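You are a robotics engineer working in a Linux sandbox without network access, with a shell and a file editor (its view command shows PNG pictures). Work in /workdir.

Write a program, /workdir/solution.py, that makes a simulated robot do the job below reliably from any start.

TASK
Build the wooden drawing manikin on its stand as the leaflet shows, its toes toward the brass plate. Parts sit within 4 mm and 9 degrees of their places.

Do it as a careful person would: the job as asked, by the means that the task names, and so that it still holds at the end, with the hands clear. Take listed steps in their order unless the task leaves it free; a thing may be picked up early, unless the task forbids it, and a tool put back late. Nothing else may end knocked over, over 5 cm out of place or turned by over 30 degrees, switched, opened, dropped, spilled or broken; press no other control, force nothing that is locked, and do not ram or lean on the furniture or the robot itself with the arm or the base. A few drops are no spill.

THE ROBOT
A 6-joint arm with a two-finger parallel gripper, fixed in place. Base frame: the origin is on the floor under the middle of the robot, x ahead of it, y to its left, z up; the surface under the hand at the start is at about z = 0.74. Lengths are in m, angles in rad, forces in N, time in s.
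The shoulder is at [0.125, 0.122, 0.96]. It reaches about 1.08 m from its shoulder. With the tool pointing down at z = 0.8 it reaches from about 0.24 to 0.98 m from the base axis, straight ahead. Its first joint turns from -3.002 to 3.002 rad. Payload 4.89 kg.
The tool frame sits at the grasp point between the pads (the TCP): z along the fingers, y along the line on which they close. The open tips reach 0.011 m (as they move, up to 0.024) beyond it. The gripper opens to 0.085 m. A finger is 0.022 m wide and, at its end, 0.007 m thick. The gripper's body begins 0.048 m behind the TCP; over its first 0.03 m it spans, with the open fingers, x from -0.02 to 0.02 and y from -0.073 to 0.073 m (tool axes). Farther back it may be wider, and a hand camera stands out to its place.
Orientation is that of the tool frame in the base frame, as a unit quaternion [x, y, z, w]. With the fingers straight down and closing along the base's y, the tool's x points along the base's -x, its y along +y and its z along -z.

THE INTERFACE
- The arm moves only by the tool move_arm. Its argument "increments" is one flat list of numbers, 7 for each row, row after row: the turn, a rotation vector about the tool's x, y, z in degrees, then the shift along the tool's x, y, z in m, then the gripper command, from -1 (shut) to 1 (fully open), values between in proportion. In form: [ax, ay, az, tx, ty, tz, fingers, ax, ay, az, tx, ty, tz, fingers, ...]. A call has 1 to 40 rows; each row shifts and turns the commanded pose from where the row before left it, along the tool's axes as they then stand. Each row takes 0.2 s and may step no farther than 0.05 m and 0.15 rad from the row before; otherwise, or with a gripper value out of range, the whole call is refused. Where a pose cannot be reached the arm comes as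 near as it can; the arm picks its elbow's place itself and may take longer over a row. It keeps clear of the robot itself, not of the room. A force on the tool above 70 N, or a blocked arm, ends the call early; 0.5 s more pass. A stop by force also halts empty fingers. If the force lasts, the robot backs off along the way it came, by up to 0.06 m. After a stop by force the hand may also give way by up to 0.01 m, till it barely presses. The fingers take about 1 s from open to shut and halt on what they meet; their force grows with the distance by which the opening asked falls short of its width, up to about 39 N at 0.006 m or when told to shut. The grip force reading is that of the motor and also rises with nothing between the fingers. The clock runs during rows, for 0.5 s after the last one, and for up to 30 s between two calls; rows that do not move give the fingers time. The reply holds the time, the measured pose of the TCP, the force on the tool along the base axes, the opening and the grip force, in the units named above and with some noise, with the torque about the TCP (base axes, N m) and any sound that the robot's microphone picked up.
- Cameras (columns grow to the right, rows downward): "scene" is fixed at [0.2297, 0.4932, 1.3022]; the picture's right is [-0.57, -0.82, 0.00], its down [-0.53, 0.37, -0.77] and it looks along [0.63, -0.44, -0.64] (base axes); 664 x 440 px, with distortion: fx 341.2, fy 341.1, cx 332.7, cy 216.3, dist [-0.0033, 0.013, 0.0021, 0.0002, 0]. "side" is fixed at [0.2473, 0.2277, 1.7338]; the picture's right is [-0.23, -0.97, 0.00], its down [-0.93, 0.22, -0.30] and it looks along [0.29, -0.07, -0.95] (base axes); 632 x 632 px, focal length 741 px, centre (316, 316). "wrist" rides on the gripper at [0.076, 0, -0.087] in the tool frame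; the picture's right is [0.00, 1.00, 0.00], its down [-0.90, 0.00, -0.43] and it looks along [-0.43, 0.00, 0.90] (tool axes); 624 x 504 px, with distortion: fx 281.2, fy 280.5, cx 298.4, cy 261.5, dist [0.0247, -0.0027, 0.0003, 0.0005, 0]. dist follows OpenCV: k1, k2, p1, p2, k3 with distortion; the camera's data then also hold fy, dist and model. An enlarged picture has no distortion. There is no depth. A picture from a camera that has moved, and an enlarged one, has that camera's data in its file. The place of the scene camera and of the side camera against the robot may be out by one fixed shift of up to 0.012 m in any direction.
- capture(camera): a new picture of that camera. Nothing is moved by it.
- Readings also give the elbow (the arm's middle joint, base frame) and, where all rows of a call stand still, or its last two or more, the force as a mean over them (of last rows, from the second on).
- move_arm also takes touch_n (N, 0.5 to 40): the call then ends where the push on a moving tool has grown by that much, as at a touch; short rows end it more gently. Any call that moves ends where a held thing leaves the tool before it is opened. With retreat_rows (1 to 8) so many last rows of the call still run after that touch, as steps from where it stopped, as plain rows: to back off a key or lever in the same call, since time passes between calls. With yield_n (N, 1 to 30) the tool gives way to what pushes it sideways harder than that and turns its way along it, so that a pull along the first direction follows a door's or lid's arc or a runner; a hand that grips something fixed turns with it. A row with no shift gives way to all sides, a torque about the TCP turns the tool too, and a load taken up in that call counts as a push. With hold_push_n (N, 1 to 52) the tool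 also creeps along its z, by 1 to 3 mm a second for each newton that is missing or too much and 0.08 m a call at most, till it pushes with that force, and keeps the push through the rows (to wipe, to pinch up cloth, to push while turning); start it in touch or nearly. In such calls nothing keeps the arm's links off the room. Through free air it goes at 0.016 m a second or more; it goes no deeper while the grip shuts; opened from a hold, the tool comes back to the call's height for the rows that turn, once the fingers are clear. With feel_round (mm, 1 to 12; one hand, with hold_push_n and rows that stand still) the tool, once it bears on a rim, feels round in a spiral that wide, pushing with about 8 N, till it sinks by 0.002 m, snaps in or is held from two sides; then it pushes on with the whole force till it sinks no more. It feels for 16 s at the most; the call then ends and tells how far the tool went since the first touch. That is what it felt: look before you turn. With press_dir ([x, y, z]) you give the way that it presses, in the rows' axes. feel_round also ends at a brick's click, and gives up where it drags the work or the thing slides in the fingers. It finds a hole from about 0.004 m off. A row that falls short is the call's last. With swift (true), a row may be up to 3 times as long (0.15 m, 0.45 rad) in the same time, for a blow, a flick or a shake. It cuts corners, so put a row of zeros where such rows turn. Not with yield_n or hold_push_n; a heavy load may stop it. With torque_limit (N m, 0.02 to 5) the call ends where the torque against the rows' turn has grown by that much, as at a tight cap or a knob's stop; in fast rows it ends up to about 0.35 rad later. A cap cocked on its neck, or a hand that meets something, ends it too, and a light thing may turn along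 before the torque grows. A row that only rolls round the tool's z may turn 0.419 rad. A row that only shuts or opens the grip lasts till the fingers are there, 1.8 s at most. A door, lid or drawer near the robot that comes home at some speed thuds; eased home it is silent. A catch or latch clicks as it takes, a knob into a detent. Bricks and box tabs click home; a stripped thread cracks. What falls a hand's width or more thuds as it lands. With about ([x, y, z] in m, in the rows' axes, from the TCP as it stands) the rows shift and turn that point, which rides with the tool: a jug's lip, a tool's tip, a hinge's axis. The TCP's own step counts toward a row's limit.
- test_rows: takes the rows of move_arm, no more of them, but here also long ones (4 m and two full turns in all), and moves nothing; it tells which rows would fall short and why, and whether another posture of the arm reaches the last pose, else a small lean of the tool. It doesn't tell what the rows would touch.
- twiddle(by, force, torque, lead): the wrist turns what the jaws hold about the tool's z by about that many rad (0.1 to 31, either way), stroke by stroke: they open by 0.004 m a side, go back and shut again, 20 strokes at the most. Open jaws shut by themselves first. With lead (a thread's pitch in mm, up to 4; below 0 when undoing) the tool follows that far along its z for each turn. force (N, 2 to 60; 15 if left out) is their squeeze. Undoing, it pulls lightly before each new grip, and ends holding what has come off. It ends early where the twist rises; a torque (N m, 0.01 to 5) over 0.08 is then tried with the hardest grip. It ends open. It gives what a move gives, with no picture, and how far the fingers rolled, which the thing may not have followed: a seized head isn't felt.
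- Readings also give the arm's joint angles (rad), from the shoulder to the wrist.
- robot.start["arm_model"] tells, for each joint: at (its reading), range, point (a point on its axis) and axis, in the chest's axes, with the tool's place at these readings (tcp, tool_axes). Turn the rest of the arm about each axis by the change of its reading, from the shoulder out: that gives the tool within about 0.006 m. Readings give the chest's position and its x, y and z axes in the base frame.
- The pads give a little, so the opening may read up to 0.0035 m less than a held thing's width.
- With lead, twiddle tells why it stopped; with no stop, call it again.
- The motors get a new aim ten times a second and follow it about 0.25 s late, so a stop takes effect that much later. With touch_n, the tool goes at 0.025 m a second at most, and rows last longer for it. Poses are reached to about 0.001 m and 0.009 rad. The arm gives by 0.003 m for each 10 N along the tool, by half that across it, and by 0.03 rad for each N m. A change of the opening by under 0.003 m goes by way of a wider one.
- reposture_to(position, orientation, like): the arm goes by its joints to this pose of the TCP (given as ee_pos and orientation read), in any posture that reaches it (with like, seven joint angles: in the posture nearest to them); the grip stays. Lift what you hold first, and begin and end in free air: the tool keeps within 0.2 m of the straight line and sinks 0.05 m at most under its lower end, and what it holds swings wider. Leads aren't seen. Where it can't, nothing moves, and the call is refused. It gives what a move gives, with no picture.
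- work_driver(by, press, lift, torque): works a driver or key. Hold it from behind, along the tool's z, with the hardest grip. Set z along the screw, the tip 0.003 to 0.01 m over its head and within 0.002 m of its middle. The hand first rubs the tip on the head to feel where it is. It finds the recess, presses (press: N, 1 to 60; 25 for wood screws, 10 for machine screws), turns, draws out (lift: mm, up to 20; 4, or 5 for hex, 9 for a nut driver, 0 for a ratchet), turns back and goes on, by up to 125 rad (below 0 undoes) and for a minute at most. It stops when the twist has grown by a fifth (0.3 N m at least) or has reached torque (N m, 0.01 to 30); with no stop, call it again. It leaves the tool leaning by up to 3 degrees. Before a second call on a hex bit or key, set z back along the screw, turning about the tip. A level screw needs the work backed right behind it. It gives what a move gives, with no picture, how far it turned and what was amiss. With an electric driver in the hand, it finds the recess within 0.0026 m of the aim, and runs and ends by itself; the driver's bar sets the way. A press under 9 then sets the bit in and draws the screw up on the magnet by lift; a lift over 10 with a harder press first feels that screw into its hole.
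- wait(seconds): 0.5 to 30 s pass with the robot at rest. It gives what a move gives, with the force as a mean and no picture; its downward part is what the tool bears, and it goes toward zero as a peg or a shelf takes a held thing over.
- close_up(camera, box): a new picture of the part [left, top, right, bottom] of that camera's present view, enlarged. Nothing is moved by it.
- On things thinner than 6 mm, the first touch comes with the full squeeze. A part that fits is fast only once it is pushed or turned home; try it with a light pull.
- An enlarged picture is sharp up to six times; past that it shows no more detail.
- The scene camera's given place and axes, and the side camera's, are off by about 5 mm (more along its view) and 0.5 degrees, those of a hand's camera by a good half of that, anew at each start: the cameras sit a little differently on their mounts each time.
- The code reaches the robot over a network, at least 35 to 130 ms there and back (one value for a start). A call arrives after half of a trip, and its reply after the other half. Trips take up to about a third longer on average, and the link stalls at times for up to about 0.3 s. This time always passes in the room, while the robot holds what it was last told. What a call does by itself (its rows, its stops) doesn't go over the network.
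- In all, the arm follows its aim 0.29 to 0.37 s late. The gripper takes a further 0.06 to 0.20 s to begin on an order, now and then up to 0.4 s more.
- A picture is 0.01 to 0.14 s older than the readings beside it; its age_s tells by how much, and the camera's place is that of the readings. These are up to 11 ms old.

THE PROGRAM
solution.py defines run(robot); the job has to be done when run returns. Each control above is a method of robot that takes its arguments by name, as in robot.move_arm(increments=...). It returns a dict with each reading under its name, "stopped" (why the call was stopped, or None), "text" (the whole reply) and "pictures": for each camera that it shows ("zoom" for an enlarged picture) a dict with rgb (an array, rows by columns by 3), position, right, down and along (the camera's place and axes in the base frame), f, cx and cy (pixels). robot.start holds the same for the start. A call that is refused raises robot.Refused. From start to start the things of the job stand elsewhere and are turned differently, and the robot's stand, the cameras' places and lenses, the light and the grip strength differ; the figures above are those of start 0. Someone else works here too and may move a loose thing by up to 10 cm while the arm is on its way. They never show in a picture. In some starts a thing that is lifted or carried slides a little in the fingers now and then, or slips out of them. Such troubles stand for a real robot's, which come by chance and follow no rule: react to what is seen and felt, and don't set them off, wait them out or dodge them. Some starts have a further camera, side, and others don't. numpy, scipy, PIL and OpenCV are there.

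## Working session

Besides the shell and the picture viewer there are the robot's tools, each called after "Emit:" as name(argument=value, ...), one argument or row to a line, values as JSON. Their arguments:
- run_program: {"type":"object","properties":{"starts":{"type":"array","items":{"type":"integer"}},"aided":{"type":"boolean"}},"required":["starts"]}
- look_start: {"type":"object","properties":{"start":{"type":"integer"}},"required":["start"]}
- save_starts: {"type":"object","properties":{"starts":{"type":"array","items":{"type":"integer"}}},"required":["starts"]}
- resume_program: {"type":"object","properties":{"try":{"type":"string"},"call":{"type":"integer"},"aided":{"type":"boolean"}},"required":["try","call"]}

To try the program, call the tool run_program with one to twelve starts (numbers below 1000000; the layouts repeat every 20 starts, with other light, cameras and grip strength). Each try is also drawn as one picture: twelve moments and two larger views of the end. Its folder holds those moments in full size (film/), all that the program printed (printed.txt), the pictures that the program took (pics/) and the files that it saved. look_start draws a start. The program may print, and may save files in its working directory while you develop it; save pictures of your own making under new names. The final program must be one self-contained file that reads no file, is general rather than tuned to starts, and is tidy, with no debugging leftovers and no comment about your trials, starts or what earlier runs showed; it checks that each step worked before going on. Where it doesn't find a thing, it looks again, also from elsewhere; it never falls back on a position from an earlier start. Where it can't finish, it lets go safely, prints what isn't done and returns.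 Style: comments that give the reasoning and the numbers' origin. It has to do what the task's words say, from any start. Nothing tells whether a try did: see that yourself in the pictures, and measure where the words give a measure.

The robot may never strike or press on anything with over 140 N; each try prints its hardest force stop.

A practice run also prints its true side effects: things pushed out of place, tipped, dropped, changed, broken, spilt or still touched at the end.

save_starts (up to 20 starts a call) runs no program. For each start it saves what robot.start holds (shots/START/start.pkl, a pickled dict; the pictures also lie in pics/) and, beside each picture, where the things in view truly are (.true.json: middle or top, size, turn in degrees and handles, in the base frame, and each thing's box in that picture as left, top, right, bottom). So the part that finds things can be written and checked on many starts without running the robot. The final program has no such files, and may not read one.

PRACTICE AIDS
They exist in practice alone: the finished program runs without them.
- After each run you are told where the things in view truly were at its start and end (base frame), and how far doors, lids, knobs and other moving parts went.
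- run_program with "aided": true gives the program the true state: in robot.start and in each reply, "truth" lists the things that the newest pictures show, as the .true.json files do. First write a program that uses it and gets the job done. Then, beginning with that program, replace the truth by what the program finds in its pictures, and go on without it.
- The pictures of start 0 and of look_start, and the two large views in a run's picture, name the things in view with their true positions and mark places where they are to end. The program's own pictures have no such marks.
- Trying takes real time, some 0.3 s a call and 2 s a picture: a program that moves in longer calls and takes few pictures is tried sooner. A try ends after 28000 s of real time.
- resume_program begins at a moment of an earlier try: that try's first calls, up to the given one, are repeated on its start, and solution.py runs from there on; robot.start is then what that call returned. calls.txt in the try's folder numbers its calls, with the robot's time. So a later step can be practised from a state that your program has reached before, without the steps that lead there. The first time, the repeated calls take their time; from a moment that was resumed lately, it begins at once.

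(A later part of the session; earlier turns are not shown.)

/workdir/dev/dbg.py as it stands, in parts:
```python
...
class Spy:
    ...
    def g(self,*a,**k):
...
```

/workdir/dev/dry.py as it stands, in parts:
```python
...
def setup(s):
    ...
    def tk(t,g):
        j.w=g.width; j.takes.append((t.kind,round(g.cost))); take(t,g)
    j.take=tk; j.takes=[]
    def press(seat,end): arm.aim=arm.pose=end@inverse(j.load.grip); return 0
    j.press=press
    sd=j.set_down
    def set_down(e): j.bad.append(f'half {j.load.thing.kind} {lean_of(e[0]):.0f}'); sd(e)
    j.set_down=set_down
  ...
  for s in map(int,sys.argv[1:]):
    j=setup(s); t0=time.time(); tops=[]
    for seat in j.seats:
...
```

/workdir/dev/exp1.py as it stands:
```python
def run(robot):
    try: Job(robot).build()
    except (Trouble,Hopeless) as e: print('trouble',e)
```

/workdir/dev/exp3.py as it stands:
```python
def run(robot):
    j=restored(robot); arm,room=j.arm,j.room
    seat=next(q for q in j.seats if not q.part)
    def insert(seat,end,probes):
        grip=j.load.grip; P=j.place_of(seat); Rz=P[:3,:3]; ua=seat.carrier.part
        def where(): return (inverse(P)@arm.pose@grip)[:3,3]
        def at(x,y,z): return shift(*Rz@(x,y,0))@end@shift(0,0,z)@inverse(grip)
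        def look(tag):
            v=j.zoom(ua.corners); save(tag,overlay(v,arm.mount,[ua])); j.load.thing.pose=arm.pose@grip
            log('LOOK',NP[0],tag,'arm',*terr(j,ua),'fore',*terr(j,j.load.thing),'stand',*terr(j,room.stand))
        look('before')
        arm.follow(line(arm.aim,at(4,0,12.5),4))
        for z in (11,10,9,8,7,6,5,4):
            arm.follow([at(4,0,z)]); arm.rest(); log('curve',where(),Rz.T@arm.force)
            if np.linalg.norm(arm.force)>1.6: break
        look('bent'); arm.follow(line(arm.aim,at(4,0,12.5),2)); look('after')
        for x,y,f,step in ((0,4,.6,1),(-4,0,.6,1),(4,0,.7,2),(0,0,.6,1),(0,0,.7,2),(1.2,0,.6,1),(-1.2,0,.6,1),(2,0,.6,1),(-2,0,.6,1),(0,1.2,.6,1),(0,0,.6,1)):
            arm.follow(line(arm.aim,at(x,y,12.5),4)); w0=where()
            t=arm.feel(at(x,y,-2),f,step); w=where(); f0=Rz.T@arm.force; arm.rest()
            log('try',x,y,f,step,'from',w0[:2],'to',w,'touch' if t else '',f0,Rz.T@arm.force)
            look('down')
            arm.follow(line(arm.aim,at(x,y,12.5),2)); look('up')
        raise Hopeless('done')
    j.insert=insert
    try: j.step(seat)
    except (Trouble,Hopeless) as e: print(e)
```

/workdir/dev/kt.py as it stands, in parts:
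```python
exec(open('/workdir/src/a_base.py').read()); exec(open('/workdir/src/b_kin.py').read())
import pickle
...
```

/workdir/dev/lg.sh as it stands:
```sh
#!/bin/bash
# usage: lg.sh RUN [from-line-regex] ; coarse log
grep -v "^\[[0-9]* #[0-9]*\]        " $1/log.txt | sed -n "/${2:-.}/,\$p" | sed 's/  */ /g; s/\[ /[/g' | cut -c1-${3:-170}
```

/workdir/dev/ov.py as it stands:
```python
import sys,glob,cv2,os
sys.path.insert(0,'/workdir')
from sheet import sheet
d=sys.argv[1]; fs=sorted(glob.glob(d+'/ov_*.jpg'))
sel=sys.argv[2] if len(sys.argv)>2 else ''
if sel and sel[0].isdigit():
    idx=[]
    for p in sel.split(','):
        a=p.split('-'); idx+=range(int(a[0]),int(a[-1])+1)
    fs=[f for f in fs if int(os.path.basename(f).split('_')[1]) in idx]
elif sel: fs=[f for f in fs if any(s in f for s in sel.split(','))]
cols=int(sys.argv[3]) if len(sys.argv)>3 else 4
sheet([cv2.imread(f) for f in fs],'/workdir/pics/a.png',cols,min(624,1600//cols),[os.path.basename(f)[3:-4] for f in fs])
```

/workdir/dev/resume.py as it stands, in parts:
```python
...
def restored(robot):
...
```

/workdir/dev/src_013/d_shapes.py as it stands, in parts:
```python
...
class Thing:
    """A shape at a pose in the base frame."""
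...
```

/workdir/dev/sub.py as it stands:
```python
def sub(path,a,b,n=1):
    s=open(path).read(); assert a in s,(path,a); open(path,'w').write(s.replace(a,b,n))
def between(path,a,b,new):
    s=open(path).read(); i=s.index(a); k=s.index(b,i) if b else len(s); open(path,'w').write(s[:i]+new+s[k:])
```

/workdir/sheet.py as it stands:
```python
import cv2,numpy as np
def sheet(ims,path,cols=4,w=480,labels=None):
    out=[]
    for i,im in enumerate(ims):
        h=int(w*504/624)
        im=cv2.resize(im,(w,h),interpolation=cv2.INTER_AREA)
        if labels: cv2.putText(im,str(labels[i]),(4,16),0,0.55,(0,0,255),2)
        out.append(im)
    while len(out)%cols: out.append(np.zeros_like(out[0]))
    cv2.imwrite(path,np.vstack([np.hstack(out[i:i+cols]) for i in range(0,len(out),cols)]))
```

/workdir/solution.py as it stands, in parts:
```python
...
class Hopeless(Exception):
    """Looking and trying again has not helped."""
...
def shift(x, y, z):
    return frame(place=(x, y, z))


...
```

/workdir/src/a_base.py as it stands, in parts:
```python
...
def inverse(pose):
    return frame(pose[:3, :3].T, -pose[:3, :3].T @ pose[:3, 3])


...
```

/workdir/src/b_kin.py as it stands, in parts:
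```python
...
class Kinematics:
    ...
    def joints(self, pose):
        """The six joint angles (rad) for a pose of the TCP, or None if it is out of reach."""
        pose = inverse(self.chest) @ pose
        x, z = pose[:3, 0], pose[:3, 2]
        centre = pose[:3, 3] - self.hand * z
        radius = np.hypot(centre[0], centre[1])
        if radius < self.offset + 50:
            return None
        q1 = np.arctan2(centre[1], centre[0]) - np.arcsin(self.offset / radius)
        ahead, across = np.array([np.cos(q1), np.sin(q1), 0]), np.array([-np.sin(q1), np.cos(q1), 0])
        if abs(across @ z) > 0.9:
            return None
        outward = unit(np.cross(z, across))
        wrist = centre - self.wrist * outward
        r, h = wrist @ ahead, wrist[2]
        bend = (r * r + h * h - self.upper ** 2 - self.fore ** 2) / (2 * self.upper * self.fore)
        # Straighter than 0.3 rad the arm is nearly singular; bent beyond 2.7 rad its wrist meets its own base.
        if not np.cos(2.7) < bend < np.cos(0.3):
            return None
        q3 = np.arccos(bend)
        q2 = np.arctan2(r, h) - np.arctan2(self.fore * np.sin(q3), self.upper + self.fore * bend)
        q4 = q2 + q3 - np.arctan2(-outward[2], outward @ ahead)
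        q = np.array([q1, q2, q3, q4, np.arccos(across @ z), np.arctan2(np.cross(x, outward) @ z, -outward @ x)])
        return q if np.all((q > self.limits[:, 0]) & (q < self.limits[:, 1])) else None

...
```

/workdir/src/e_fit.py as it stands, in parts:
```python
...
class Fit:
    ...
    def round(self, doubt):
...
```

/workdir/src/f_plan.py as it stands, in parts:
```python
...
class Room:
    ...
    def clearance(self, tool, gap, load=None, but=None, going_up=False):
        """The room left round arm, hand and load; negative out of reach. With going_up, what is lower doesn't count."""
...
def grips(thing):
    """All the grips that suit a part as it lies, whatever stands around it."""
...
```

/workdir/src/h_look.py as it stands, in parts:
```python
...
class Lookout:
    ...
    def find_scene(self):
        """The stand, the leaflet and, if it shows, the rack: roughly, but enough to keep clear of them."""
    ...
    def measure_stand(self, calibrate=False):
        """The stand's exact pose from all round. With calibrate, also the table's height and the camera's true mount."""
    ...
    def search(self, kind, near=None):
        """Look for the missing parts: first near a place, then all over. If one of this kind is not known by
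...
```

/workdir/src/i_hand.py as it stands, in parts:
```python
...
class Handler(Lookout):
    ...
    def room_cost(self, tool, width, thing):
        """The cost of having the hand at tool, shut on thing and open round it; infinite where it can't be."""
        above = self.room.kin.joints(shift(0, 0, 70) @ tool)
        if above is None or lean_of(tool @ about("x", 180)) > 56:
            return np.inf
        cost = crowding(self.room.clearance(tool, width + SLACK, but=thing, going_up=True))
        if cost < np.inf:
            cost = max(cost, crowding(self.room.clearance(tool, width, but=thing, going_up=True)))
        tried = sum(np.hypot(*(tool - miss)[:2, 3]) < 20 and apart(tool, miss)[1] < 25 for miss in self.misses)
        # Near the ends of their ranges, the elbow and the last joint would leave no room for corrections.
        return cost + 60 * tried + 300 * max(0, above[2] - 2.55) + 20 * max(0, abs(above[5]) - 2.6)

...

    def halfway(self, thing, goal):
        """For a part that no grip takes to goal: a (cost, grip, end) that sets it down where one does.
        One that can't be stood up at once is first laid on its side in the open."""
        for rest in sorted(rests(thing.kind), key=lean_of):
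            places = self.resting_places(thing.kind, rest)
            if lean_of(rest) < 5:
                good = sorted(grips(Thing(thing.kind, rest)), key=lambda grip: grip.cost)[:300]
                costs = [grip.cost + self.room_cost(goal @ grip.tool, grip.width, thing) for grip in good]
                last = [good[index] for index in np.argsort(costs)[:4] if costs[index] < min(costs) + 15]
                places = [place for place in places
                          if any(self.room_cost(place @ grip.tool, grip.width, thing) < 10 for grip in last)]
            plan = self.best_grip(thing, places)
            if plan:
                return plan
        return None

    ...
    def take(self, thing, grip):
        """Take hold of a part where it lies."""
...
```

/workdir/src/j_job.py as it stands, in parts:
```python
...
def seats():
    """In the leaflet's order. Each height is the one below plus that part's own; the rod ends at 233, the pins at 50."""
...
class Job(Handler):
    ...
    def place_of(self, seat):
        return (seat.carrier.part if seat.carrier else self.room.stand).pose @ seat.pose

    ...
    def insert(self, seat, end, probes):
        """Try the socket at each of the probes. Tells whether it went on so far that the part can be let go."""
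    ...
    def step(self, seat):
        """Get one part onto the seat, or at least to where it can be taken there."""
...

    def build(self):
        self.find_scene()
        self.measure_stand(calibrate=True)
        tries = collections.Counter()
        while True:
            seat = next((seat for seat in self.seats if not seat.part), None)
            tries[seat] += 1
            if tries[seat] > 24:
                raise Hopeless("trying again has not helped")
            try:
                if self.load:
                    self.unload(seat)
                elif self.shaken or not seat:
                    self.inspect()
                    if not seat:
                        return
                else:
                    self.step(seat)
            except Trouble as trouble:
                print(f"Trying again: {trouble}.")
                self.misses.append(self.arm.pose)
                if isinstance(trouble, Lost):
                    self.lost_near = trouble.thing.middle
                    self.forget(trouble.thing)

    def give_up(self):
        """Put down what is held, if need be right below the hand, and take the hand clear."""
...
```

```bash
cd /workdir; rm dev/resume.py; python3 - <<'E'
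import sys; sys.path.insert(0,'dev')
from sub import *
H='src/i_hand.py'; J='src/j_job.py'; K='src/b_kin.py'
sub(K,'''        # Straighter than 0.3 rad the arm is nearly singular; bent beyond 2.7 rad its wrist meets its own base.
        if not np.cos(2.7) < bend < np.cos(0.3):
            return None
''','''        if not -1 < bend < np.cos(0.3):   # straighter than 0.3 rad, the arm is nearly singular
            return None
''')
sub(K,'''        q4 = q2 + q3''','''        if q3 > 2.77 - 0.075 * q2:        # 0.02 rad before test_rows has the wrist meet the arm's own base
            return None
        q4 = q2 + q3''')
sub(H,'300 * max(0, above[2] - 2.55)','200 * max(0, above[2] - 2.55)')
sub(H,'''    def halfway(self''','''    def last_grips(self, kind, goal, thing=None):
        """The grips on an upright part that suit the pose goal, as (cost, grip), the best first."""
        found = [(grip.cost + self.room_cost(goal @ grip.tool, grip.width, thing), grip)
                 for grip in grips(Thing(kind, np.eye(4)))]
        return sorted(found, key=lambda pair: pair[0])

    def halfway(self''')
between(H,'                good = sorted(grips(Thing','                places = [place','''                last = self.last_grips(thing.kind, goal, thing)[:4]
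                last = [grip for cost, grip in last if cost < last[0][0] + 15]
''')
sub(J,'''    def build(self):
        self.find_scene()
        self.measure_stand(calibrate=True)
''','''    def order_legs(self):
        """Of two parts side by side, that one goes first whose seat would be harder to get at beside the other."""
        for index in (0, 2, 4):
            pair, costs = self.seats[index:index + 2], []
            for seat, other in (pair, pair[::-1]):
                self.room.things.append(Thing(other.kind, self.place_of(other)))
                costs.append(self.last_grips(seat.kind, self.place_of(seat))[0][0])
                self.room.things.pop()
            self.seats[index:index + 2] = pair if costs[0] >= costs[1] else pair[::-1]

    def build(self):
        self.find_scene()
        self.measure_stand(calibrate=True)
        self.search("foot")
        self.order_legs()
''')
sub('dev/dry.py',"j=setup(s); t0=time.time(); tops=[]","j=setup(s); t0=time.time(); tops=[]; j.order_legs()")
sub('dev/dry.py',"j.takes.append((t.kind,round(g.cost))); take(t,g)","take(t,g)")
sub('dev/dry.py',"    def press(seat,end): arm.aim=arm.pose=end@inverse(j.load.grip); return 0","""    def press(seat,end):
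        arm.aim=arm.pose=end@inverse(j.load.grip); c=room.clearance(arm.aim,j.load.gap+9,but=j.load.thing,going_up=True)
        if c<5 or arm.joints[2]>2.65: j.bad.append(f'{seat.kind} clear {c:.1f} q3 {arm.kin.joints(arm.aim)[2]:.2f}')
        return 0""")
E
(timeout 570 python3 dev/dry.py 9 11 13 14 > /tmp/d0.txt 2>&1 & timeout 570 python3 dev/dry.py 15 17 18 19 > /tmp/d1.txt 2>&1; wait); cat /tmp/d0.txt /tmp/d1.txt | cut -c1-330
```

```text
9 ['foot clear 2.8 q3 2.03', 'thigh clear 8.0 q3 2.73'] stand views 4 over hover [15, 16, 117, 63, 0, 0, 0, 0, 0, 0, 57, 0, 0, 0] move s 474 carry 188 cpu 152
11 ['half foot 0'] stand views 5 over hover [15, 15, 15, 55, 0, 0, 0, 0, 0, 0, 0, 0, 0, 0] move s 492 carry 193 cpu 169
13 [] stand views 5 over hover [15, 31, 16, 55, 0, 0, 0, 0, 0, 0, 0, 0, 0, 0] move s 511 carry 186 cpu 134
15 [] stand views 5 over hover [65, 21, 55, 117, 0, 0, 0, 0, 0, 0, 0, 0, 0, 0] move s 483 carry 190 cpu 235
17 ['foot clear 2.8 q3 2.45'] stand views 5 over hover [17, 32, 56, 15, 0, 0, 0, 0, 0, 0, 0, 0, 0, 0] move s 484 carry 183 cpu 130
18 [] stand views 5 over hover [25, 17, 55, 15, 0, 0, 0, 0, 0, 0, 0, 0, 0, 0] move s 477 carry 178 cpu 142
```

```bash
cd /workdir; python3 - <<'E'
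import sys; sys.path.insert(0,'dev')
from sub import *
H='src/i_hand.py'
sub(H,'''        above = self.room.kin.joints(shift(0, 0, 70) @ tool)
        if above is None or lean_of''','''        there, above = self.room.kin.joints(tool), self.room.kin.joints(shift(0, 0, 70) @ tool)
        if there is None or above is None or lean_of''')
sub(H,'200 * max(0, above[2] - 2.55)','200 * max(0, there[2] - 2.55, above[2] - 2.55)')
s=open('dev/exp3.py').read()
s=s.replace("""    j=restored(robot); arm,room=j.arm,j.room
    seat=next(q for q in j.seats if not q.part)
    def insert(seat,end,probes):
""","""    j=Job(robot); arm,room=j.arm,j.room; plain=j.insert
    def insert(seat,end,probes):
        if seat.kind!='forearm' or abs(robot.start['ee_pos'][0]-.4594)>.001: return plain(seat,end,probes)
        j.insert=plain
""").replace("        raise Hopeless('done')\n","        return plain(seat,end,probes)\n").replace("""    try: j.step(seat)
    except (Trouble,Hopeless) as e: print(e)""","""    try: j.build()
    except (Trouble,Hopeless) as e: print('stopped',e); j.give_up()""")
open('dev/exp3.py','w').write(s)
open('dev/exp1.py','w').write('''def run(robot):
    j=Job(robot)
    try: j.build()
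    except (Trouble,Hopeless) as e: print('stopped',e); j.give_up()
''')
E
cat src/[a-y]_*.py dev/dbg.py dev/exp3.py > solution.py; python3 -m pyflakes solution.py 2>/dev/null | head; cd /tmp && python3 -c "
import sys; sys.path.insert(0,'/workdir'); import solution"
```

```text
(no output)
```

Emit:
run_program(
  starts=[0,9,17,12,16,3],
  aided=true,
)

```text
start 0: the program ran to its end; ended at 1094 s after 557 calls; force stops 0; side effects: none; picture: runs/018_start0/film.png
truly, at the start (base frame, m): manikin stand middle [0.497, 0.17, 0.856], turned -88.0 degrees; manikin foot middle [0.431, 0.043, 0.75], turned 51.0 degrees; manikin foot middle [0.324, 0.052, 0.75], turned 56.0 degrees; manikin shin middle [0.551, 0.36, 0.786], turned -106.0 degrees; manikin shin middle [0.651, 0.457, 0.786], turned -106.0 degrees; manikin thigh middle [0.635, 0.399, 0.787], turned -106.0 degrees; manikin thigh middle [0.618, 0.341, 0.787], turned -106.0 degrees; manikin pelvis middle [0.523, -0.206, 0.754], turned -27.0 degrees; manikin waist ball middle [0.625, -0.061, 0.749], turned 112.0 degrees; manikin chest middle [0.616, 0.099, 0.773], turned -75.0 degrees; manikin head middle [0.551, -0.002, 0.76], turned 165.0 degrees; manikin upper arm middle [0.49, -0.069, 0.752], turned -86.0 degrees; manikin forearm middle [0.584, 0.476, 0.784], turned -106.0 degrees; manikin upper arm middle [0.35, -0.089, 0.752], turned -107.0 degrees; manikin forearm middle [0.568, 0.418, 0.784], turned -106.0 degrees; leaflet middle [0.789, -0.051, 0.873], turned -93.0 degrees
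truly, at the end (base frame, m): manikin stand middle [0.497, 0.17, 0.856], turned -88.0 degrees; manikin foot middle [0.491, 0.186, 0.77], turned -88.0 degrees; manikin foot middle [0.492, 0.153, 0.77], turned -88.0 degrees; manikin shin middle [0.503, 0.154, 0.814], turned -146.0 degrees; manikin shin middle [0.502, 0.186, 0.814], turned -147.0 degrees; manikin thigh middle [0.503, 0.186, 0.873], turned -53.0 degrees; manikin thigh middle [0.503, 0.154, 0.873], turned -129.0 degrees; manikin pelvis middle [0.503, 0.17, 0.912], turned 92.0 degrees; manikin waist ball middle [0.503, 0.17, 0.935], turned 92.0 degrees; manikin chest middle [0.503, 0.17, 0.977], turned -88.0 degrees; manikin head middle [0.674, -0.093, 0.753], turned 27.0 degrees; manikin upper arm middle [0.49, -0.069, 0.752], turned -86.0 degrees; manikin forearm middle [0.584, 0.476, 0.784], turned -106.0 degrees; manikin upper arm middle [0.35, -0.089, 0.752], turned -107.0 degrees; manikin forearm middle [0.568, 0.418, 0.784], turned -106.0 degrees
Trying again: the arm did not arrive (stopped in row 11: the held thing left the tool; the commanded pose is now the measured one).
Trying again: the head slipped out of the fingers.
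Trying again: the arm did not arrive (stopped in row 11: the held thing left the tool; the commanded pose is now the measured one).
Trying again: the head slipped out of the fingers.
Trying again: the head can't be gripped as it seems to lie.
Trying again: the head can't be gripped as it seems to lie.
Trying again: the head can't be gripped as it seems to lie.
Trying again: the head can't be gripped as it seems to lie.
Trying again: the head can't be gripped as it seems to lie.
Trying again: the head can't be gripped as it seems to lie.
Trying again: the head can't be gripped as it seems to lie.
Trying again: the head can't be gripped as it seems to lie.
Trying again: the head can't be gripped as it seems to lie.
Trying again: the head can't be gripped as it seems to lie.
Trying again: the head can't be gripped as it seems to lie.
Trying again: the head can't be gripped as it seems to lie.
Trying again: the head can't be gripped as it seems to lie.
Trying again: the head can't be gripped as it seems to lie.
Trying again: the head can't be gripped as it seems to lie.
Trying again: the head can't be gripped as it seems to lie.
Trying again: the head can't be gripped as it seems to lie.
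Trying again: the head can't be gripped as it seems to lie.
Trying again: the head can't be gripped as it seems to lie.
stopped trying again has not helped

start 9: the program ran to its end; ended at 745 s after 530 calls; force stops 0; side effects: none; picture: runs/018_start9/film.png
truly, at the start (base frame, m): manikin stand middle [0.386, 0.115, 0.856], turned 150.0 degrees; manikin foot middle [0.408, 0.299, 0.75], turned 130.0 degrees; manikin foot middle [0.667, 0.429, 0.75], turned 123.0 degrees; manikin shin middle [0.639, 0.183, 0.786], turned -80.0 degrees; manikin shin middle [0.686, 0.313, 0.786], turned -80.0 degrees; manikin thigh middle [0.697, 0.254, 0.787], turned -80.0 degrees; manikin thigh middle [0.708, 0.195, 0.787], turned -80.0 degrees; manikin pelvis middle [0.625, -0.21, 0.754], turned 97.0 degrees; manikin waist ball middle [0.581, 0.058, 0.749], turned -31.0 degrees; manikin chest middle [0.504, -0.143, 0.773], turned -93.0 degrees; manikin head middle [0.587, -0.071, 0.76], turned 144.0 degrees; manikin upper arm middle [0.412, -0.038, 0.752], turned -93.0 degrees; manikin forearm middle [0.618, 0.301, 0.784], turned -80.0 degrees; manikin upper arm middle [0.432, -0.135, 0.752], turned -61.0 degrees; manikin forearm middle [0.629, 0.242, 0.784], turned -80.0 degrees; leaflet middle [0.785, -0.127, 0.873], turned -94.0 degrees
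truly, at the end (base frame, m): manikin stand middle [0.386, 0.115, 0.856], turned 150.0 degrees; manikin foot middle [0.378, 0.131, 0.787], turned 149.0 degrees; manikin foot middle [0.667, 0.429, 0.75], turned 123.0 degrees; manikin shin middle [0.639, 0.183, 0.786], turned -80.0 degrees; manikin shin middle [0.686, 0.313, 0.786], turned -80.0 degrees; manikin thigh middle [0.697, 0.254, 0.787], turned -80.0 degrees; manikin thigh middle [0.708, 0.195, 0.787], turned -80.0 degrees; manikin pelvis middle [0.625, -0.21, 0.754], turned 97.0 degrees; manikin waist ball middle [0.581, 0.058, 0.749], turned -31.0 degrees; manikin chest middle [0.504, -0.143, 0.773], turned -93.0 degrees; manikin head middle [0.587, -0.071, 0.76], turned 144.0 degrees; manikin upper arm middle [0.412, -0.038, 0.752], turned -93.0 degrees; manikin forearm middle [0.618, 0.301, 0.784], turned -80.0 degrees; manikin upper arm middle [0.432, -0.135, 0.752], turned -61.0 degrees; manikin forearm middle [0.629, 0.242, 0.784], turned -80.0 degrees
Trying again: the foot did not stay on.
Trying again: the foot can't be gripped as it seems to lie.
Trying again: the foot can't be gripped as it seems to lie.
Trying again: the foot is not where it was.
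Trying again: the foot can't be gripped as it seems to lie.
Trying again: the foot can't be gripped as it seems to lie.
Trying again: the foot can't be gripped as it seems to lie.
Trying again: the foot can't be gripped as it seems to lie.
Trying again: the foot can't be gripped as it seems to lie.
Trying again: the foot can't be gripped as it seems to lie.
Trying again: the foot can't be gripped as it seems to lie.
Trying again: the foot can't be gripped as it seems to lie.
Trying again: the foot can't be gripped as it seems to lie.
Trying again: the foot can't be gripped as it seems to lie.
Trying again: the foot can't be gripped as it seems to lie.
Trying again: the foot can't be gripped as it seems to lie.
Trying again: the foot is not where it was.
Trying again: the foot can't be gripped as it seems to lie.
Trying again: the foot can't be gripped as it seems to lie.
Trying again: the foot can't be gripped as it seems to lie.
Trying again: the foot can't be gripped as it seems to lie.
Trying again: the foot is not where it was.
Trying again: the foot can't be gripped as it seems to lie.
Trying again: the foot can't be gripped as it seems to lie.
stopped trying again has not helped

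start 17: the program ran to its end; ended at 895 s after 509 calls; force stops 0; side effects: none; picture: runs/018_start17/film.png
truly, at the start (base frame, m): manikin stand middle [0.542, -0.141, 0.856], turned -141.0 degrees; manikin foot middle [0.633, -0.309, 0.75], turned -13.0 degrees; manikin foot middle [0.675, -0.001, 0.75], turned 177.0 degrees; manikin shin middle [0.767, -0.211, 0.786], turned -125.0 degrees; manikin shin middle [0.893, -0.154, 0.786], turned -125.0 degrees; manikin thigh middle [0.859, -0.203, 0.787], turned -125.0 degrees; manikin thigh middle [0.824, -0.252, 0.787], turned -125.0 degrees; manikin pelvis middle [0.324, -0.366, 0.754], turned 33.0 degrees; manikin waist ball middle [0.497, -0.268, 0.749], turned 64.0 degrees; manikin chest middle [0.603, -0.249, 0.773], turned -143.0 degrees; manikin head middle [0.605, -0.381, 0.76], turned 81.0 degrees; manikin upper arm middle [0.43, -0.218, 0.752], turned -146.0 degrees; manikin forearm middle [0.836, -0.113, 0.784], turned -125.0 degrees; manikin upper arm middle [0.473, -0.395, 0.752], turned -98.0 degrees; manikin forearm middle [0.802, -0.162, 0.784], turned -125.0 degrees; peg board middle [0.83, -0.183, 0.749], turned -125.0 degrees
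truly, at the end (base frame, m): manikin stand middle [0.542, -0.141, 0.856], turned -141.0 degrees; manikin foot middle [0.526, -0.147, 0.77], turned -141.0 degrees; manikin foot middle [0.551, -0.127, 0.77], turned -141.0 degrees; manikin shin middle [0.533, -0.156, 0.814], turned -122.0 degrees; manikin shin middle [0.558, -0.136, 0.814], turned 173.0 degrees; manikin thigh middle [0.558, -0.136, 0.873], turned -128.0 degrees; manikin thigh middle [0.533, -0.156, 0.873], turned -109.0 degrees; manikin pelvis middle [0.546, -0.146, 0.912], turned 39.0 degrees; manikin waist ball middle [0.545, -0.146, 0.935], turned 39.0 degrees; manikin chest middle [0.546, -0.146, 0.977], turned -141.0 degrees; manikin head middle [0.545, -0.146, 1.02], turned 106.0 degrees; manikin upper arm middle [0.493, -0.189, 0.989], turned -141.0 degrees; manikin forearm middle [0.621, -0.086, 1.022], turned -140.0 degrees; manikin upper arm middle [0.598, -0.104, 0.989], turned 39.0 degrees; manikin forearm middle [0.471, -0.208, 1.022], turned -141.0 degrees

start 12: the program ran to its end; ended at 967 s after 557 calls; force stops 0; side effects: none; picture: runs/018_start12/film.png
truly, at the start (base frame, m): manikin stand middle [0.599, -0.181, 0.856], turned -39.0 degrees; manikin foot middle [0.804, 0.063, 0.75], turned 172.0 degrees; manikin foot middle [0.558, -0.031, 0.75], turned -139.0 degrees; manikin shin middle [0.745, -0.099, 0.786], turned -142.0 degrees; manikin shin middle [0.883, -0.08, 0.786], turned -142.0 degrees; manikin thigh middle [0.836, -0.117, 0.787], turned -142.0 degrees; manikin thigh middle [0.788, -0.154, 0.787], turned -142.0 degrees; manikin pelvis middle [0.544, -0.335, 0.754], turned -144.0 degrees; manikin waist ball middle [0.684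, -0.361, 0.749], turned 159.0 degrees; manikin chest middle [0.404, -0.604, 0.773], turned 2.0 degrees; manikin head middle [0.446, -0.429, 0.76], turned 8.0 degrees; manikin upper arm middle [0.475, -0.255, 0.752], turned -103.0 degrees; manikin forearm middle [0.84, -0.025, 0.784], turned -142.0 degrees; manikin upper arm middle [0.292, -0.258, 0.752], turned -129.0 degrees; manikin forearm middle [0.793, -0.062, 0.784], turned -142.0 degrees; peg board middle [0.814, -0.09, 0.749], turned -142.0 degrees
truly, at the end (base frame, m): manikin stand middle [0.599, -0.181, 0.856], turned -40.0 degrees; manikin foot middle [0.583, -0.175, 0.77], turned -40.0 degrees; manikin foot middle [0.608, -0.195, 0.77], turned -40.0 degrees; manikin shin middle [0.615, -0.186, 0.814], turned 50.0 degrees; manikin shin middle [0.591, -0.166, 0.814], turned -90.0 degrees; manikin thigh middle [0.591, -0.166, 0.873], turned -114.0 degrees; manikin thigh middle [0.615, -0.186, 0.873], turned -87.0 degrees; manikin pelvis middle [0.603, -0.176, 0.912], turned -40.0 degrees; manikin waist ball middle [0.603, -0.176, 0.935], turned 140.0 degrees; manikin chest middle [0.603, -0.176, 0.977], turned -40.0 degrees; manikin head middle [0.603, -0.176, 1.02], turned 57.0 degrees; manikin upper arm middle [0.551, -0.133, 0.989], turned 140.0 degrees; manikin forearm middle [0.529, -0.114, 1.022], turned 141.0 degrees; manikin upper arm middle [0.654, -0.22, 0.989], turned -40.0 degrees; manikin forearm middle [0.677, -0.238, 1.022], turned 141.0 degrees

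start 16: the program ran to its end; ended at 1730 s after 560 calls; force stops 0; side effects: none; picture: runs/018_start16/film.png
truly, at the start (base frame, m): manikin stand middle [0.574, -0.178, 0.856], turned 32.0 degrees; manikin foot middle [0.674, 0.002, 0.75], turned -49.0 degrees; manikin foot middle [0.459, -0.088, 0.75], turned -79.0 degrees; manikin shin middle [0.726, -0.134, 0.786], turned -133.0 degrees; manikin shin middle [0.859, -0.095, 0.786], turned -133.0 degrees; manikin thigh middle [0.818, -0.138, 0.787], turned -133.0 degrees; manikin thigh middle [0.777, -0.182, 0.787], turned -133.0 degrees; manikin pelvis middle [0.49, -0.379, 0.754], turned 76.0 degrees; manikin waist ball middle [0.351, -0.12, 0.749], turned -141.0 degrees; manikin chest middle [0.257, -0.474, 0.773], turned -61.0 degrees; manikin head middle [0.428, -0.492, 0.76], turned 76.0 degrees; manikin upper arm middle [0.415, -0.299, 0.752], turned -117.0 degrees; manikin forearm middle [0.808, -0.047, 0.784], turned -133.0 degrees; manikin upper arm middle [0.318, -0.346, 0.752], turned -95.0 degrees; manikin forearm middle [0.767, -0.09, 0.784], turned -133.0 degrees; leaflet middle [0.593, -0.606, 0.873], turned -136.0 degrees
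truly, at the end (base frame, m): manikin stand middle [0.574, -0.178, 0.856], turned 32.0 degrees; manikin foot middle [0.564, -0.191, 0.77], turned 33.0 degrees; manikin foot middle [0.591, -0.174, 0.77], turned 32.0 degrees; manikin shin middle [0.558, -0.181, 0.814], turned -85.0 degrees; manikin shin middle [0.585, -0.164, 0.814], turned 162.0 degrees; manikin thigh middle [0.585, -0.164, 0.873], turned -117.0 degrees; manikin thigh middle [0.557, -0.181, 0.873], turned -175.0 degrees; manikin pelvis middle [0.571, -0.172, 0.912], turned 32.0 degrees; manikin waist ball middle [0.571, -0.173, 0.935], turned -148.0 degrees; manikin chest middle [0.571, -0.173, 0.977], turned 32.0 degrees; manikin head middle [0.571, -0.173, 1.02], turned 79.0 degrees; manikin upper arm middle [0.514, -0.209, 0.989], turned -148.0 degrees; manikin forearm middle [0.653, -0.121, 1.022], turned -148.0 degrees; manikin upper arm middle [0.628, -0.137, 0.989], turned 32.0 degrees; manikin forearm middle [0.768, -0.091, 0.784], turned -129.0 degrees; peg board middle [0.793, -0.115, 0.749], turned -133.0 degrees
Trying again: there is no clear way.
Trying again: there is no clear way.
Trying again: there is no clear way.
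Trying again: there is no clear way.
Trying again: there is no clear way.
Trying again: there is no clear way.
Trying again: there is no clear way.
Trying again: there is no clear way.
Trying again: there is no clear way.
Trying again: there is no clear way.
Trying again: there is no clear way.
Trying again: there is no clear way.
Trying again: there is no clear way.
Trying again: there is no clear way.
Trying again: there is no clear way.
Trying again: there is no clear way.
Trying again: there is no clear way.
Trying again: there is no clear way.
Trying again: there is no clear way.
Trying again: there is no clear way.
Trying again: there is no clear way.
Trying again: there is no clear way.
Trying again: there is no clear way.
Trying again: there is no clear way.
stopped trying again has not helped

start 3: the program ran to its end; ended at 1126 s after 616 calls; force stops 0; side effects: none; picture: runs/018_start3/film.png
truly, at the start (base frame, m): manikin stand middle [0.423, -0.358, 0.856], turned -44.0 degrees; manikin foot middle [0.337, -0.166, 0.75], turned 154.0 degrees; manikin foot middle [0.688, -0.058, 0.75], turned -65.0 degrees; manikin shin middle [0.485, -0.153, 0.786], turned -165.0 degrees; manikin shin middle [0.619, -0.19, 0.786], turned -165.0 degrees; manikin thigh middle [0.561, -0.205, 0.787], turned -165.0 degrees; manikin thigh middle [0.503, -0.22, 0.787], turned -165.0 degrees; manikin pelvis middle [0.638, -0.363, 0.754], turned 127.0 degrees; manikin waist ball middle [0.475, -0.511, 0.749], turned 65.0 degrees; manikin chest middle [0.531, -0.438, 0.773], turned -131.0 degrees; manikin head middle [0.282, -0.421, 0.76], turned -172.0 degrees; manikin upper arm middle [0.23, -0.351, 0.752], turned -158.0 degrees; manikin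 forearm middle [0.601, -0.122, 0.784], turned -165.0 degrees; manikin upper arm middle [0.148, -0.476, 0.752], turned -123.0 degrees; manikin forearm middle [0.543, -0.137, 0.784], turned -165.0 degrees; peg board middle [0.552, -0.171, 0.749], turned -165.0 degrees
truly, at the end (base frame, m): manikin stand middle [0.423, -0.358, 0.856], turned -44.0 degrees; manikin foot middle [0.408, -0.351, 0.77], turned -43.0 degrees; manikin foot middle [0.431, -0.373, 0.77], turned -43.0 degrees; manikin shin middle [0.416, -0.342, 0.814], turned -150.0 degrees; manikin shin middle [0.439, -0.365, 0.814], turned 133.0 degrees; manikin thigh middle [0.439, -0.365, 0.873], turned 171.0 degrees; manikin thigh middle [0.415, -0.342, 0.873], turned 166.0 degrees; manikin pelvis middle [0.427, -0.353, 0.912], turned 136.0 degrees; manikin waist ball middle [0.427, -0.354, 0.935], turned 136.0 degrees; manikin chest middle [0.427, -0.354, 0.977], turned -44.0 degrees; manikin head middle [0.427, -0.354, 1.02], turned -139.0 degrees; manikin upper arm middle [0.379, -0.307, 0.989], turned 136.0 degrees; manikin forearm middle [0.358, -0.287, 1.022], turned 135.0 degrees; manikin upper arm middle [0.476, -0.401, 0.989], turned -44.0 degrees; manikin forearm middle [0.496, -0.421, 1.022], turned 135.0 degrees; leaflet middle [0.563, -0.674, 0.873], turned -135.0 degrees
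Trying again: the forearm has slid too far in the fingers.
Trying again: the forearm is to be looked at anew.
```

```bash
cd /workdir; echo "--- 0"; dev/lg.sh runs/018_start0 "===== head" 140 | grep -v "stand_has\|held" | head -42; echo "--- 9";  sed -n '/===== foot/,$p' runs/018_start9/log.txt | sed 's/  */ /g; s/\[ /[/g' | grep -v "stand_has" | cut -c1-130 | head -32
```

```text
--- 0
[1062 #331] ===== head
[1066 #331] take head [551. -2. 760.] lean 0 cost 0 w 28.6 pitch 0 com [0. -0. 5.]
[1082 #338] fit81 take head [-0.22 0.35 0. 0. 0. -0.35] match 1.00 174 T [0.3 -0.4 0. ]
[1096 #345] UNLOAD gap 0.0 [550. -1. 944.]
[1097 #346] TROUBLE in unload : the head slipped out of the fingers
[1097 #346] FORGET head [550. -2. 936.]
[1097 #346] ===== inspect
[1097 #346] MEASURE STAND
[1131 #365] fit82 measure_stand stand [-2.56 -2.32 -0. 0. 0. 1.79] match 0.86 worst 0.72 2178 T [0. 0.6 -0.5] [0. 0. 0. 0. 0. 0.]
[1131 #365] stand [496.96 169.41 856.46] -88.2 table 739.96
[1147 #371] fit83 examine chest [0.17 0.51 -0.03 0.26 -0.08 0.16] match 0.93 worst 0.92 211 T [0.4 0.3 -0.5] yaw 0.1 of [0.93 0.93 0.93 0.93
[1147 #371] home chest [0.2 0.5 -0. 0.3 -0.1 0.2]
[1147 #371] inspected
[1147 #371] ===== head
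[1147 #371] scan [550. -2.] 0 missing 1
[1159 #380] fit84 identify head [-0.23 -0.2 0. 0. 0. -4.15] match 0.98 worst 0.98 121 T [-0.1 0.2 0. ]
[1159 #380] identify [537. 6.] -> head [537.1 5.8 760. ] 6 lean 0
[1164 #380] take head [537. 6. 760.] lean 0 cost 0 w 28.6 pitch 0 com [0. 0. 5.]
[1174 #387] fit87 take head [-0.55 -0.1 -0. 0. 0. 0.54] match 0.99 175 T [0.5 0.3 0. ]
[1200 #396] UNLOAD gap 0.0 [503. 119. 1054.]
[1201 #397] TROUBLE in unload : the head slipped out of the fingers
[1201 #397] FORGET head [502. 117. 1046.]
[1201 #397] ===== head
[1201 #397] scan [502. 117.] 0 missing 1
[1212 #406] fit89 identify head [2.06 -0.21 0.03 6.5 5.2 -12.77] match 0.98 worst 0.97 128 T [1.1 0.4 -0.9] of [0.35 0.98]
[1212 #406] identify [662. -85.] -> head [672.9 -93.4 753.9] -146 lean 88
[1227 #406] TROUBLE in step : the head can't be gripped as it seems to lie
[1227 #406] FORGET head [673. -93. 754.]
[1227 #406] ===== head
[1227 #406] scan [673. -93.] 0 missing 1
[1241 #414] fit90 identify head [0.47 -0. -0.33 7.82 2.05 -3.34] match 0.93 worst 0.93 144 T [0.6 0.2 -0.6]
[1241 #414] identify [669. -92.] -> head [673.4 -93.2 753.6] -149 lean 88
[1256 #414] TROUBLE in step : the head can't be gripped as it seems to lie
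[1256 #414] FORGET head [673. -93. 754.]
[1256 #414] ===== head
[1256 #414] scan [673. -93.] 0 missing 1
[1271 #422] fit91 identify head [0.36 -0.03 -0.14 7.24 3.98 -3. ] match 0.93 worst 0.91 144 T [0.5 0.3 -0.8]
[1271 #422] identify [670. -92.] -> head [673.5 -93.3 753.8] -147 lean 88
[1285 #422] TROUBLE in step : the head can't be gripped as it seems to lie
[1285 #422] FORGET head [674. -93. 754.]
[1285 #422] ===== head
[1285 #422] scan [674. -93.] 0 missing 1
--- 9
[182 #94] ===== foot
[183 #94] take foot [408. 299. 751.] lean 0 cost 69 w 21.6 pitch 50 com [0. -0. 31.]
[196 #97] fingers reach take gap 30.8 F [0.7, 0.4, 0.0] z 0.8444 
[198 #98] fit17 take foot [0.32 -0.01 -0.01 0. 0. 0.06] match 0.97 218 T [-0.3 -0.1 -0.7]
[205 #101] fingers take _ gap 22.1 F [0.4, -0.2, 0.7] z 0.7666 
[222 #106] fit18 held foot gap 22.1 T [-0.1 -1. -0.8]
[233 #109] fit20 held foot gap 22.1 T [-0.2 -1.2 -0.9]
[239 #111] feel [-0.13 0.19 31.73] F [-0.17 -0.2 -0.02] 
[241 #112] feel [-0.05 -0.34 26.83] F [0.39 -0.47 -0.4 ] TOUCH 
[243 #113] rest [-0.95 0.4 26.83] F [0.29 -0.13 -0.35] 
[248 #114] feel [0.09 1.58 8.01] F [-1.5 2.37 0.6 ] TOUCH 
[251 #115] rest [-0.09 1.33 8.17] F [-0.13 3.41 1.96] 
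[252 #116] press [0.01 1.29 8.15] F [-0.37 0.24 0.9 ] 
[254 #117] feel [-0.19 1.73 7.5 ] F [-0.48 -0.17 0.8 ] TOUCH 
[256 #118] rest [0.03 1.65 7.45] F [-0.28 0.22 1.04] 
[256 #118] insert -> True calls 8 [0.03 1.65 7.45]
[258 #119] fingers let_go place gap 31.0 F [-0.3, -0.1, 0.6] z 0.7941 
[261 #121] fit22 check_seat foot [0.3 0.76 9.9 0.28 0.01 -1.83] match 0.57 241 T [3.1 4.3 6.5]
[261 #121] NOT HOME foot [0.3 0.8 9.9 0.3 0. -1.8]
[275 #127] fit23 examine foot [5.32 0.35 0.9 1.72 -1.74 -14.44] match 0.34 worst 0.25 202 T [5.9 4.7 8.1] of [0.15 0.21 0.32 0.26 
[275 #127] TROUBLE in step : the foot did not stay on
[275 #127] FORGET foot [375. 127. 771.]
[275 #127] ===== foot
[275 #127] scan [375. 127.] 0 missing 1
[281 #130] fingers scan _ gap 85.5 F [-0.1, 0.0, -0.3] z 1.1246 
[286 #134] identify [363. -77.] -> none
[289 #137] fit24 identify foot [0.79 -2.36 0.25 -0.22 -10.86 3.62] match 0.38 worst 0.20 145 T [0.6 7.4 17.6] of [0.33 0.2 0.34 0.
[289 #137] identify [380. 129.] -> none
[289 #137] scan [435. 127.] 70 missing 1
[296 #142] identify [381. 140.] -> none
[296 #142] scan [364. 147.] 0 missing 1
[303 #148] identify [362. -77.] -> none
```

```bash
cd /workdir; python3 dev/ov.py runs/018_start9 17,20,21,22,23,24 3; echo "--- 16"; dev/lg.sh runs/018_start16 "===== forearm" 140 | grep -v "stand_has\|held" | sed -n '8,22p'; echo "--- 3";  dev/lg.sh runs/018_start3 "===== forearm" 170 | grep -v "stand_has" | sed -n '1,16p'
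```

```text
--- 16
[1607 #495] fit116 follow_play chest [0.53 -0.25 0.01 0. 0.02 -1.2 ] match 0.93 45 T [0.1 -0.4 -0.7] yaw 1.3
[1610 #496] fit117 follow_play upper arm [0.31 0.62 -0. -0. 0.01 0.79] match 1.00 123 T [0.4 0.4 -0.5] yaw -0.3
[1610 #496] arms chest [-0.3 -0. ] -1.5 upper arm [41. -0.5] 0.2 upper arm [-42.3 1. ] -1.5
[1723 #513] insert -> True calls 10 [1.72 0.19 -3.22]
[1736 #516] fit122 check_seat forearm [-0.08 -0.06 0.28 -0.78 0.37 -1.21] match 0.99 95 T [0.5 0.3 -0.7] yaw 0.8
[1736 #516] home forearm [-0.1 -0.1 0.3 -0.8 0.4 -1.2]
[1736 #516] ===== forearm
[1745 #519] fit123 follow_play chest [0.34 -0.04 -0.02 0.01 0.01 1.26] match 0.98 60 T [0.4 -0.2 -0.7] yaw 0.0
[1747 #520] fit124 follow_play upper arm [-0.51 0.35 -0.01 -0.01 0.01 0.06] match 0.98 109 T [0. -0.5 -0.5] yaw -0.0
[1747 #520] arms chest [-0.6 -0. ] -0.2 upper arm [40.7 0.5] 1.4 upper arm [-42.2 -0.2] -0.2
[1753 #520] take forearm [767. -91. 785.] lean 0 cost 41 w 14.9 pitch 45 com [5. 0. 7.]
[1780 #527] fit127 take forearm [0.15 0.13 0. 0. 0. -0.36] match 1.00 103 T [0.1 -0.5 -0.6] yaw 0.7
[1864 #532] TROUBLE in step : there is no clear way
[1864 #532] UNLOAD gap 14.4 [770. -83. 797.]
[1928 #533] SET DOWN [623. -303. 740.] 0 72
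--- 3
[1374 #455] ===== forearm
[1381 #458] fit117 follow_play chest [-0.37 0.38 0.01 -0.03 -0.02 -1.33] match 0.94 49 T [-0.4 0.6 -0.4] yaw 1.0
[1384 #459] fit118 follow_play upper arm [-0.29 0.3 -0.01 -0. 0. 0.69] match 0.99 140 T [0.5 0.5 -0.3] yaw 0.3
[1384 #459] arms chest [-0.1 0. ] -2.6 upper arm [41.6 -1.6] -1.9 upper arm [-42.1 1.9] -2.6
[1395 #459] take forearm [601. -122. 784.] lean 0 cost 0 w 14.9 pitch 0 com [0. 0. 0.]
[1424 #466] fit121 take forearm [1.01 -0.5 -0. 0. 0. -1.19] match 0.95 165 T [-0.8 0.2 -0.4] yaw 1.2
[1445 #471] TROUBLE in step : the forearm has slid too far in the fingers
[1445 #471] UNLOAD gap 14.2 [602. -122. 796.]
[1448 #472] SET DOWN [557. -345. 740.] 0 72
[1725 #475] fit122 held forearm gap 14.2 T [-0. 1. 0.1] yaw 0.7
[1743 #478] fit124 held forearm gap 14.2 T [-0.4 0.3 -0.1] yaw 0.7
[1756 #480] ! <genexpr> follow feel gap 14.2 F [0.1, -1.0, 1.0] z 0.7658 TOUCH 
[1765 #483] fit126 set_down forearm [-0.06 -0. -0. 0. 0. 1.78] match 0.91 167 T [0.2 0.8 -0.4] yaw 0.2
[1765 #483] TROUBLE in unload : the forearm is to be looked at anew
[1765 #483] FORGET forearm [395. -503. 772.]
[1765 #483] ===== forearm
```

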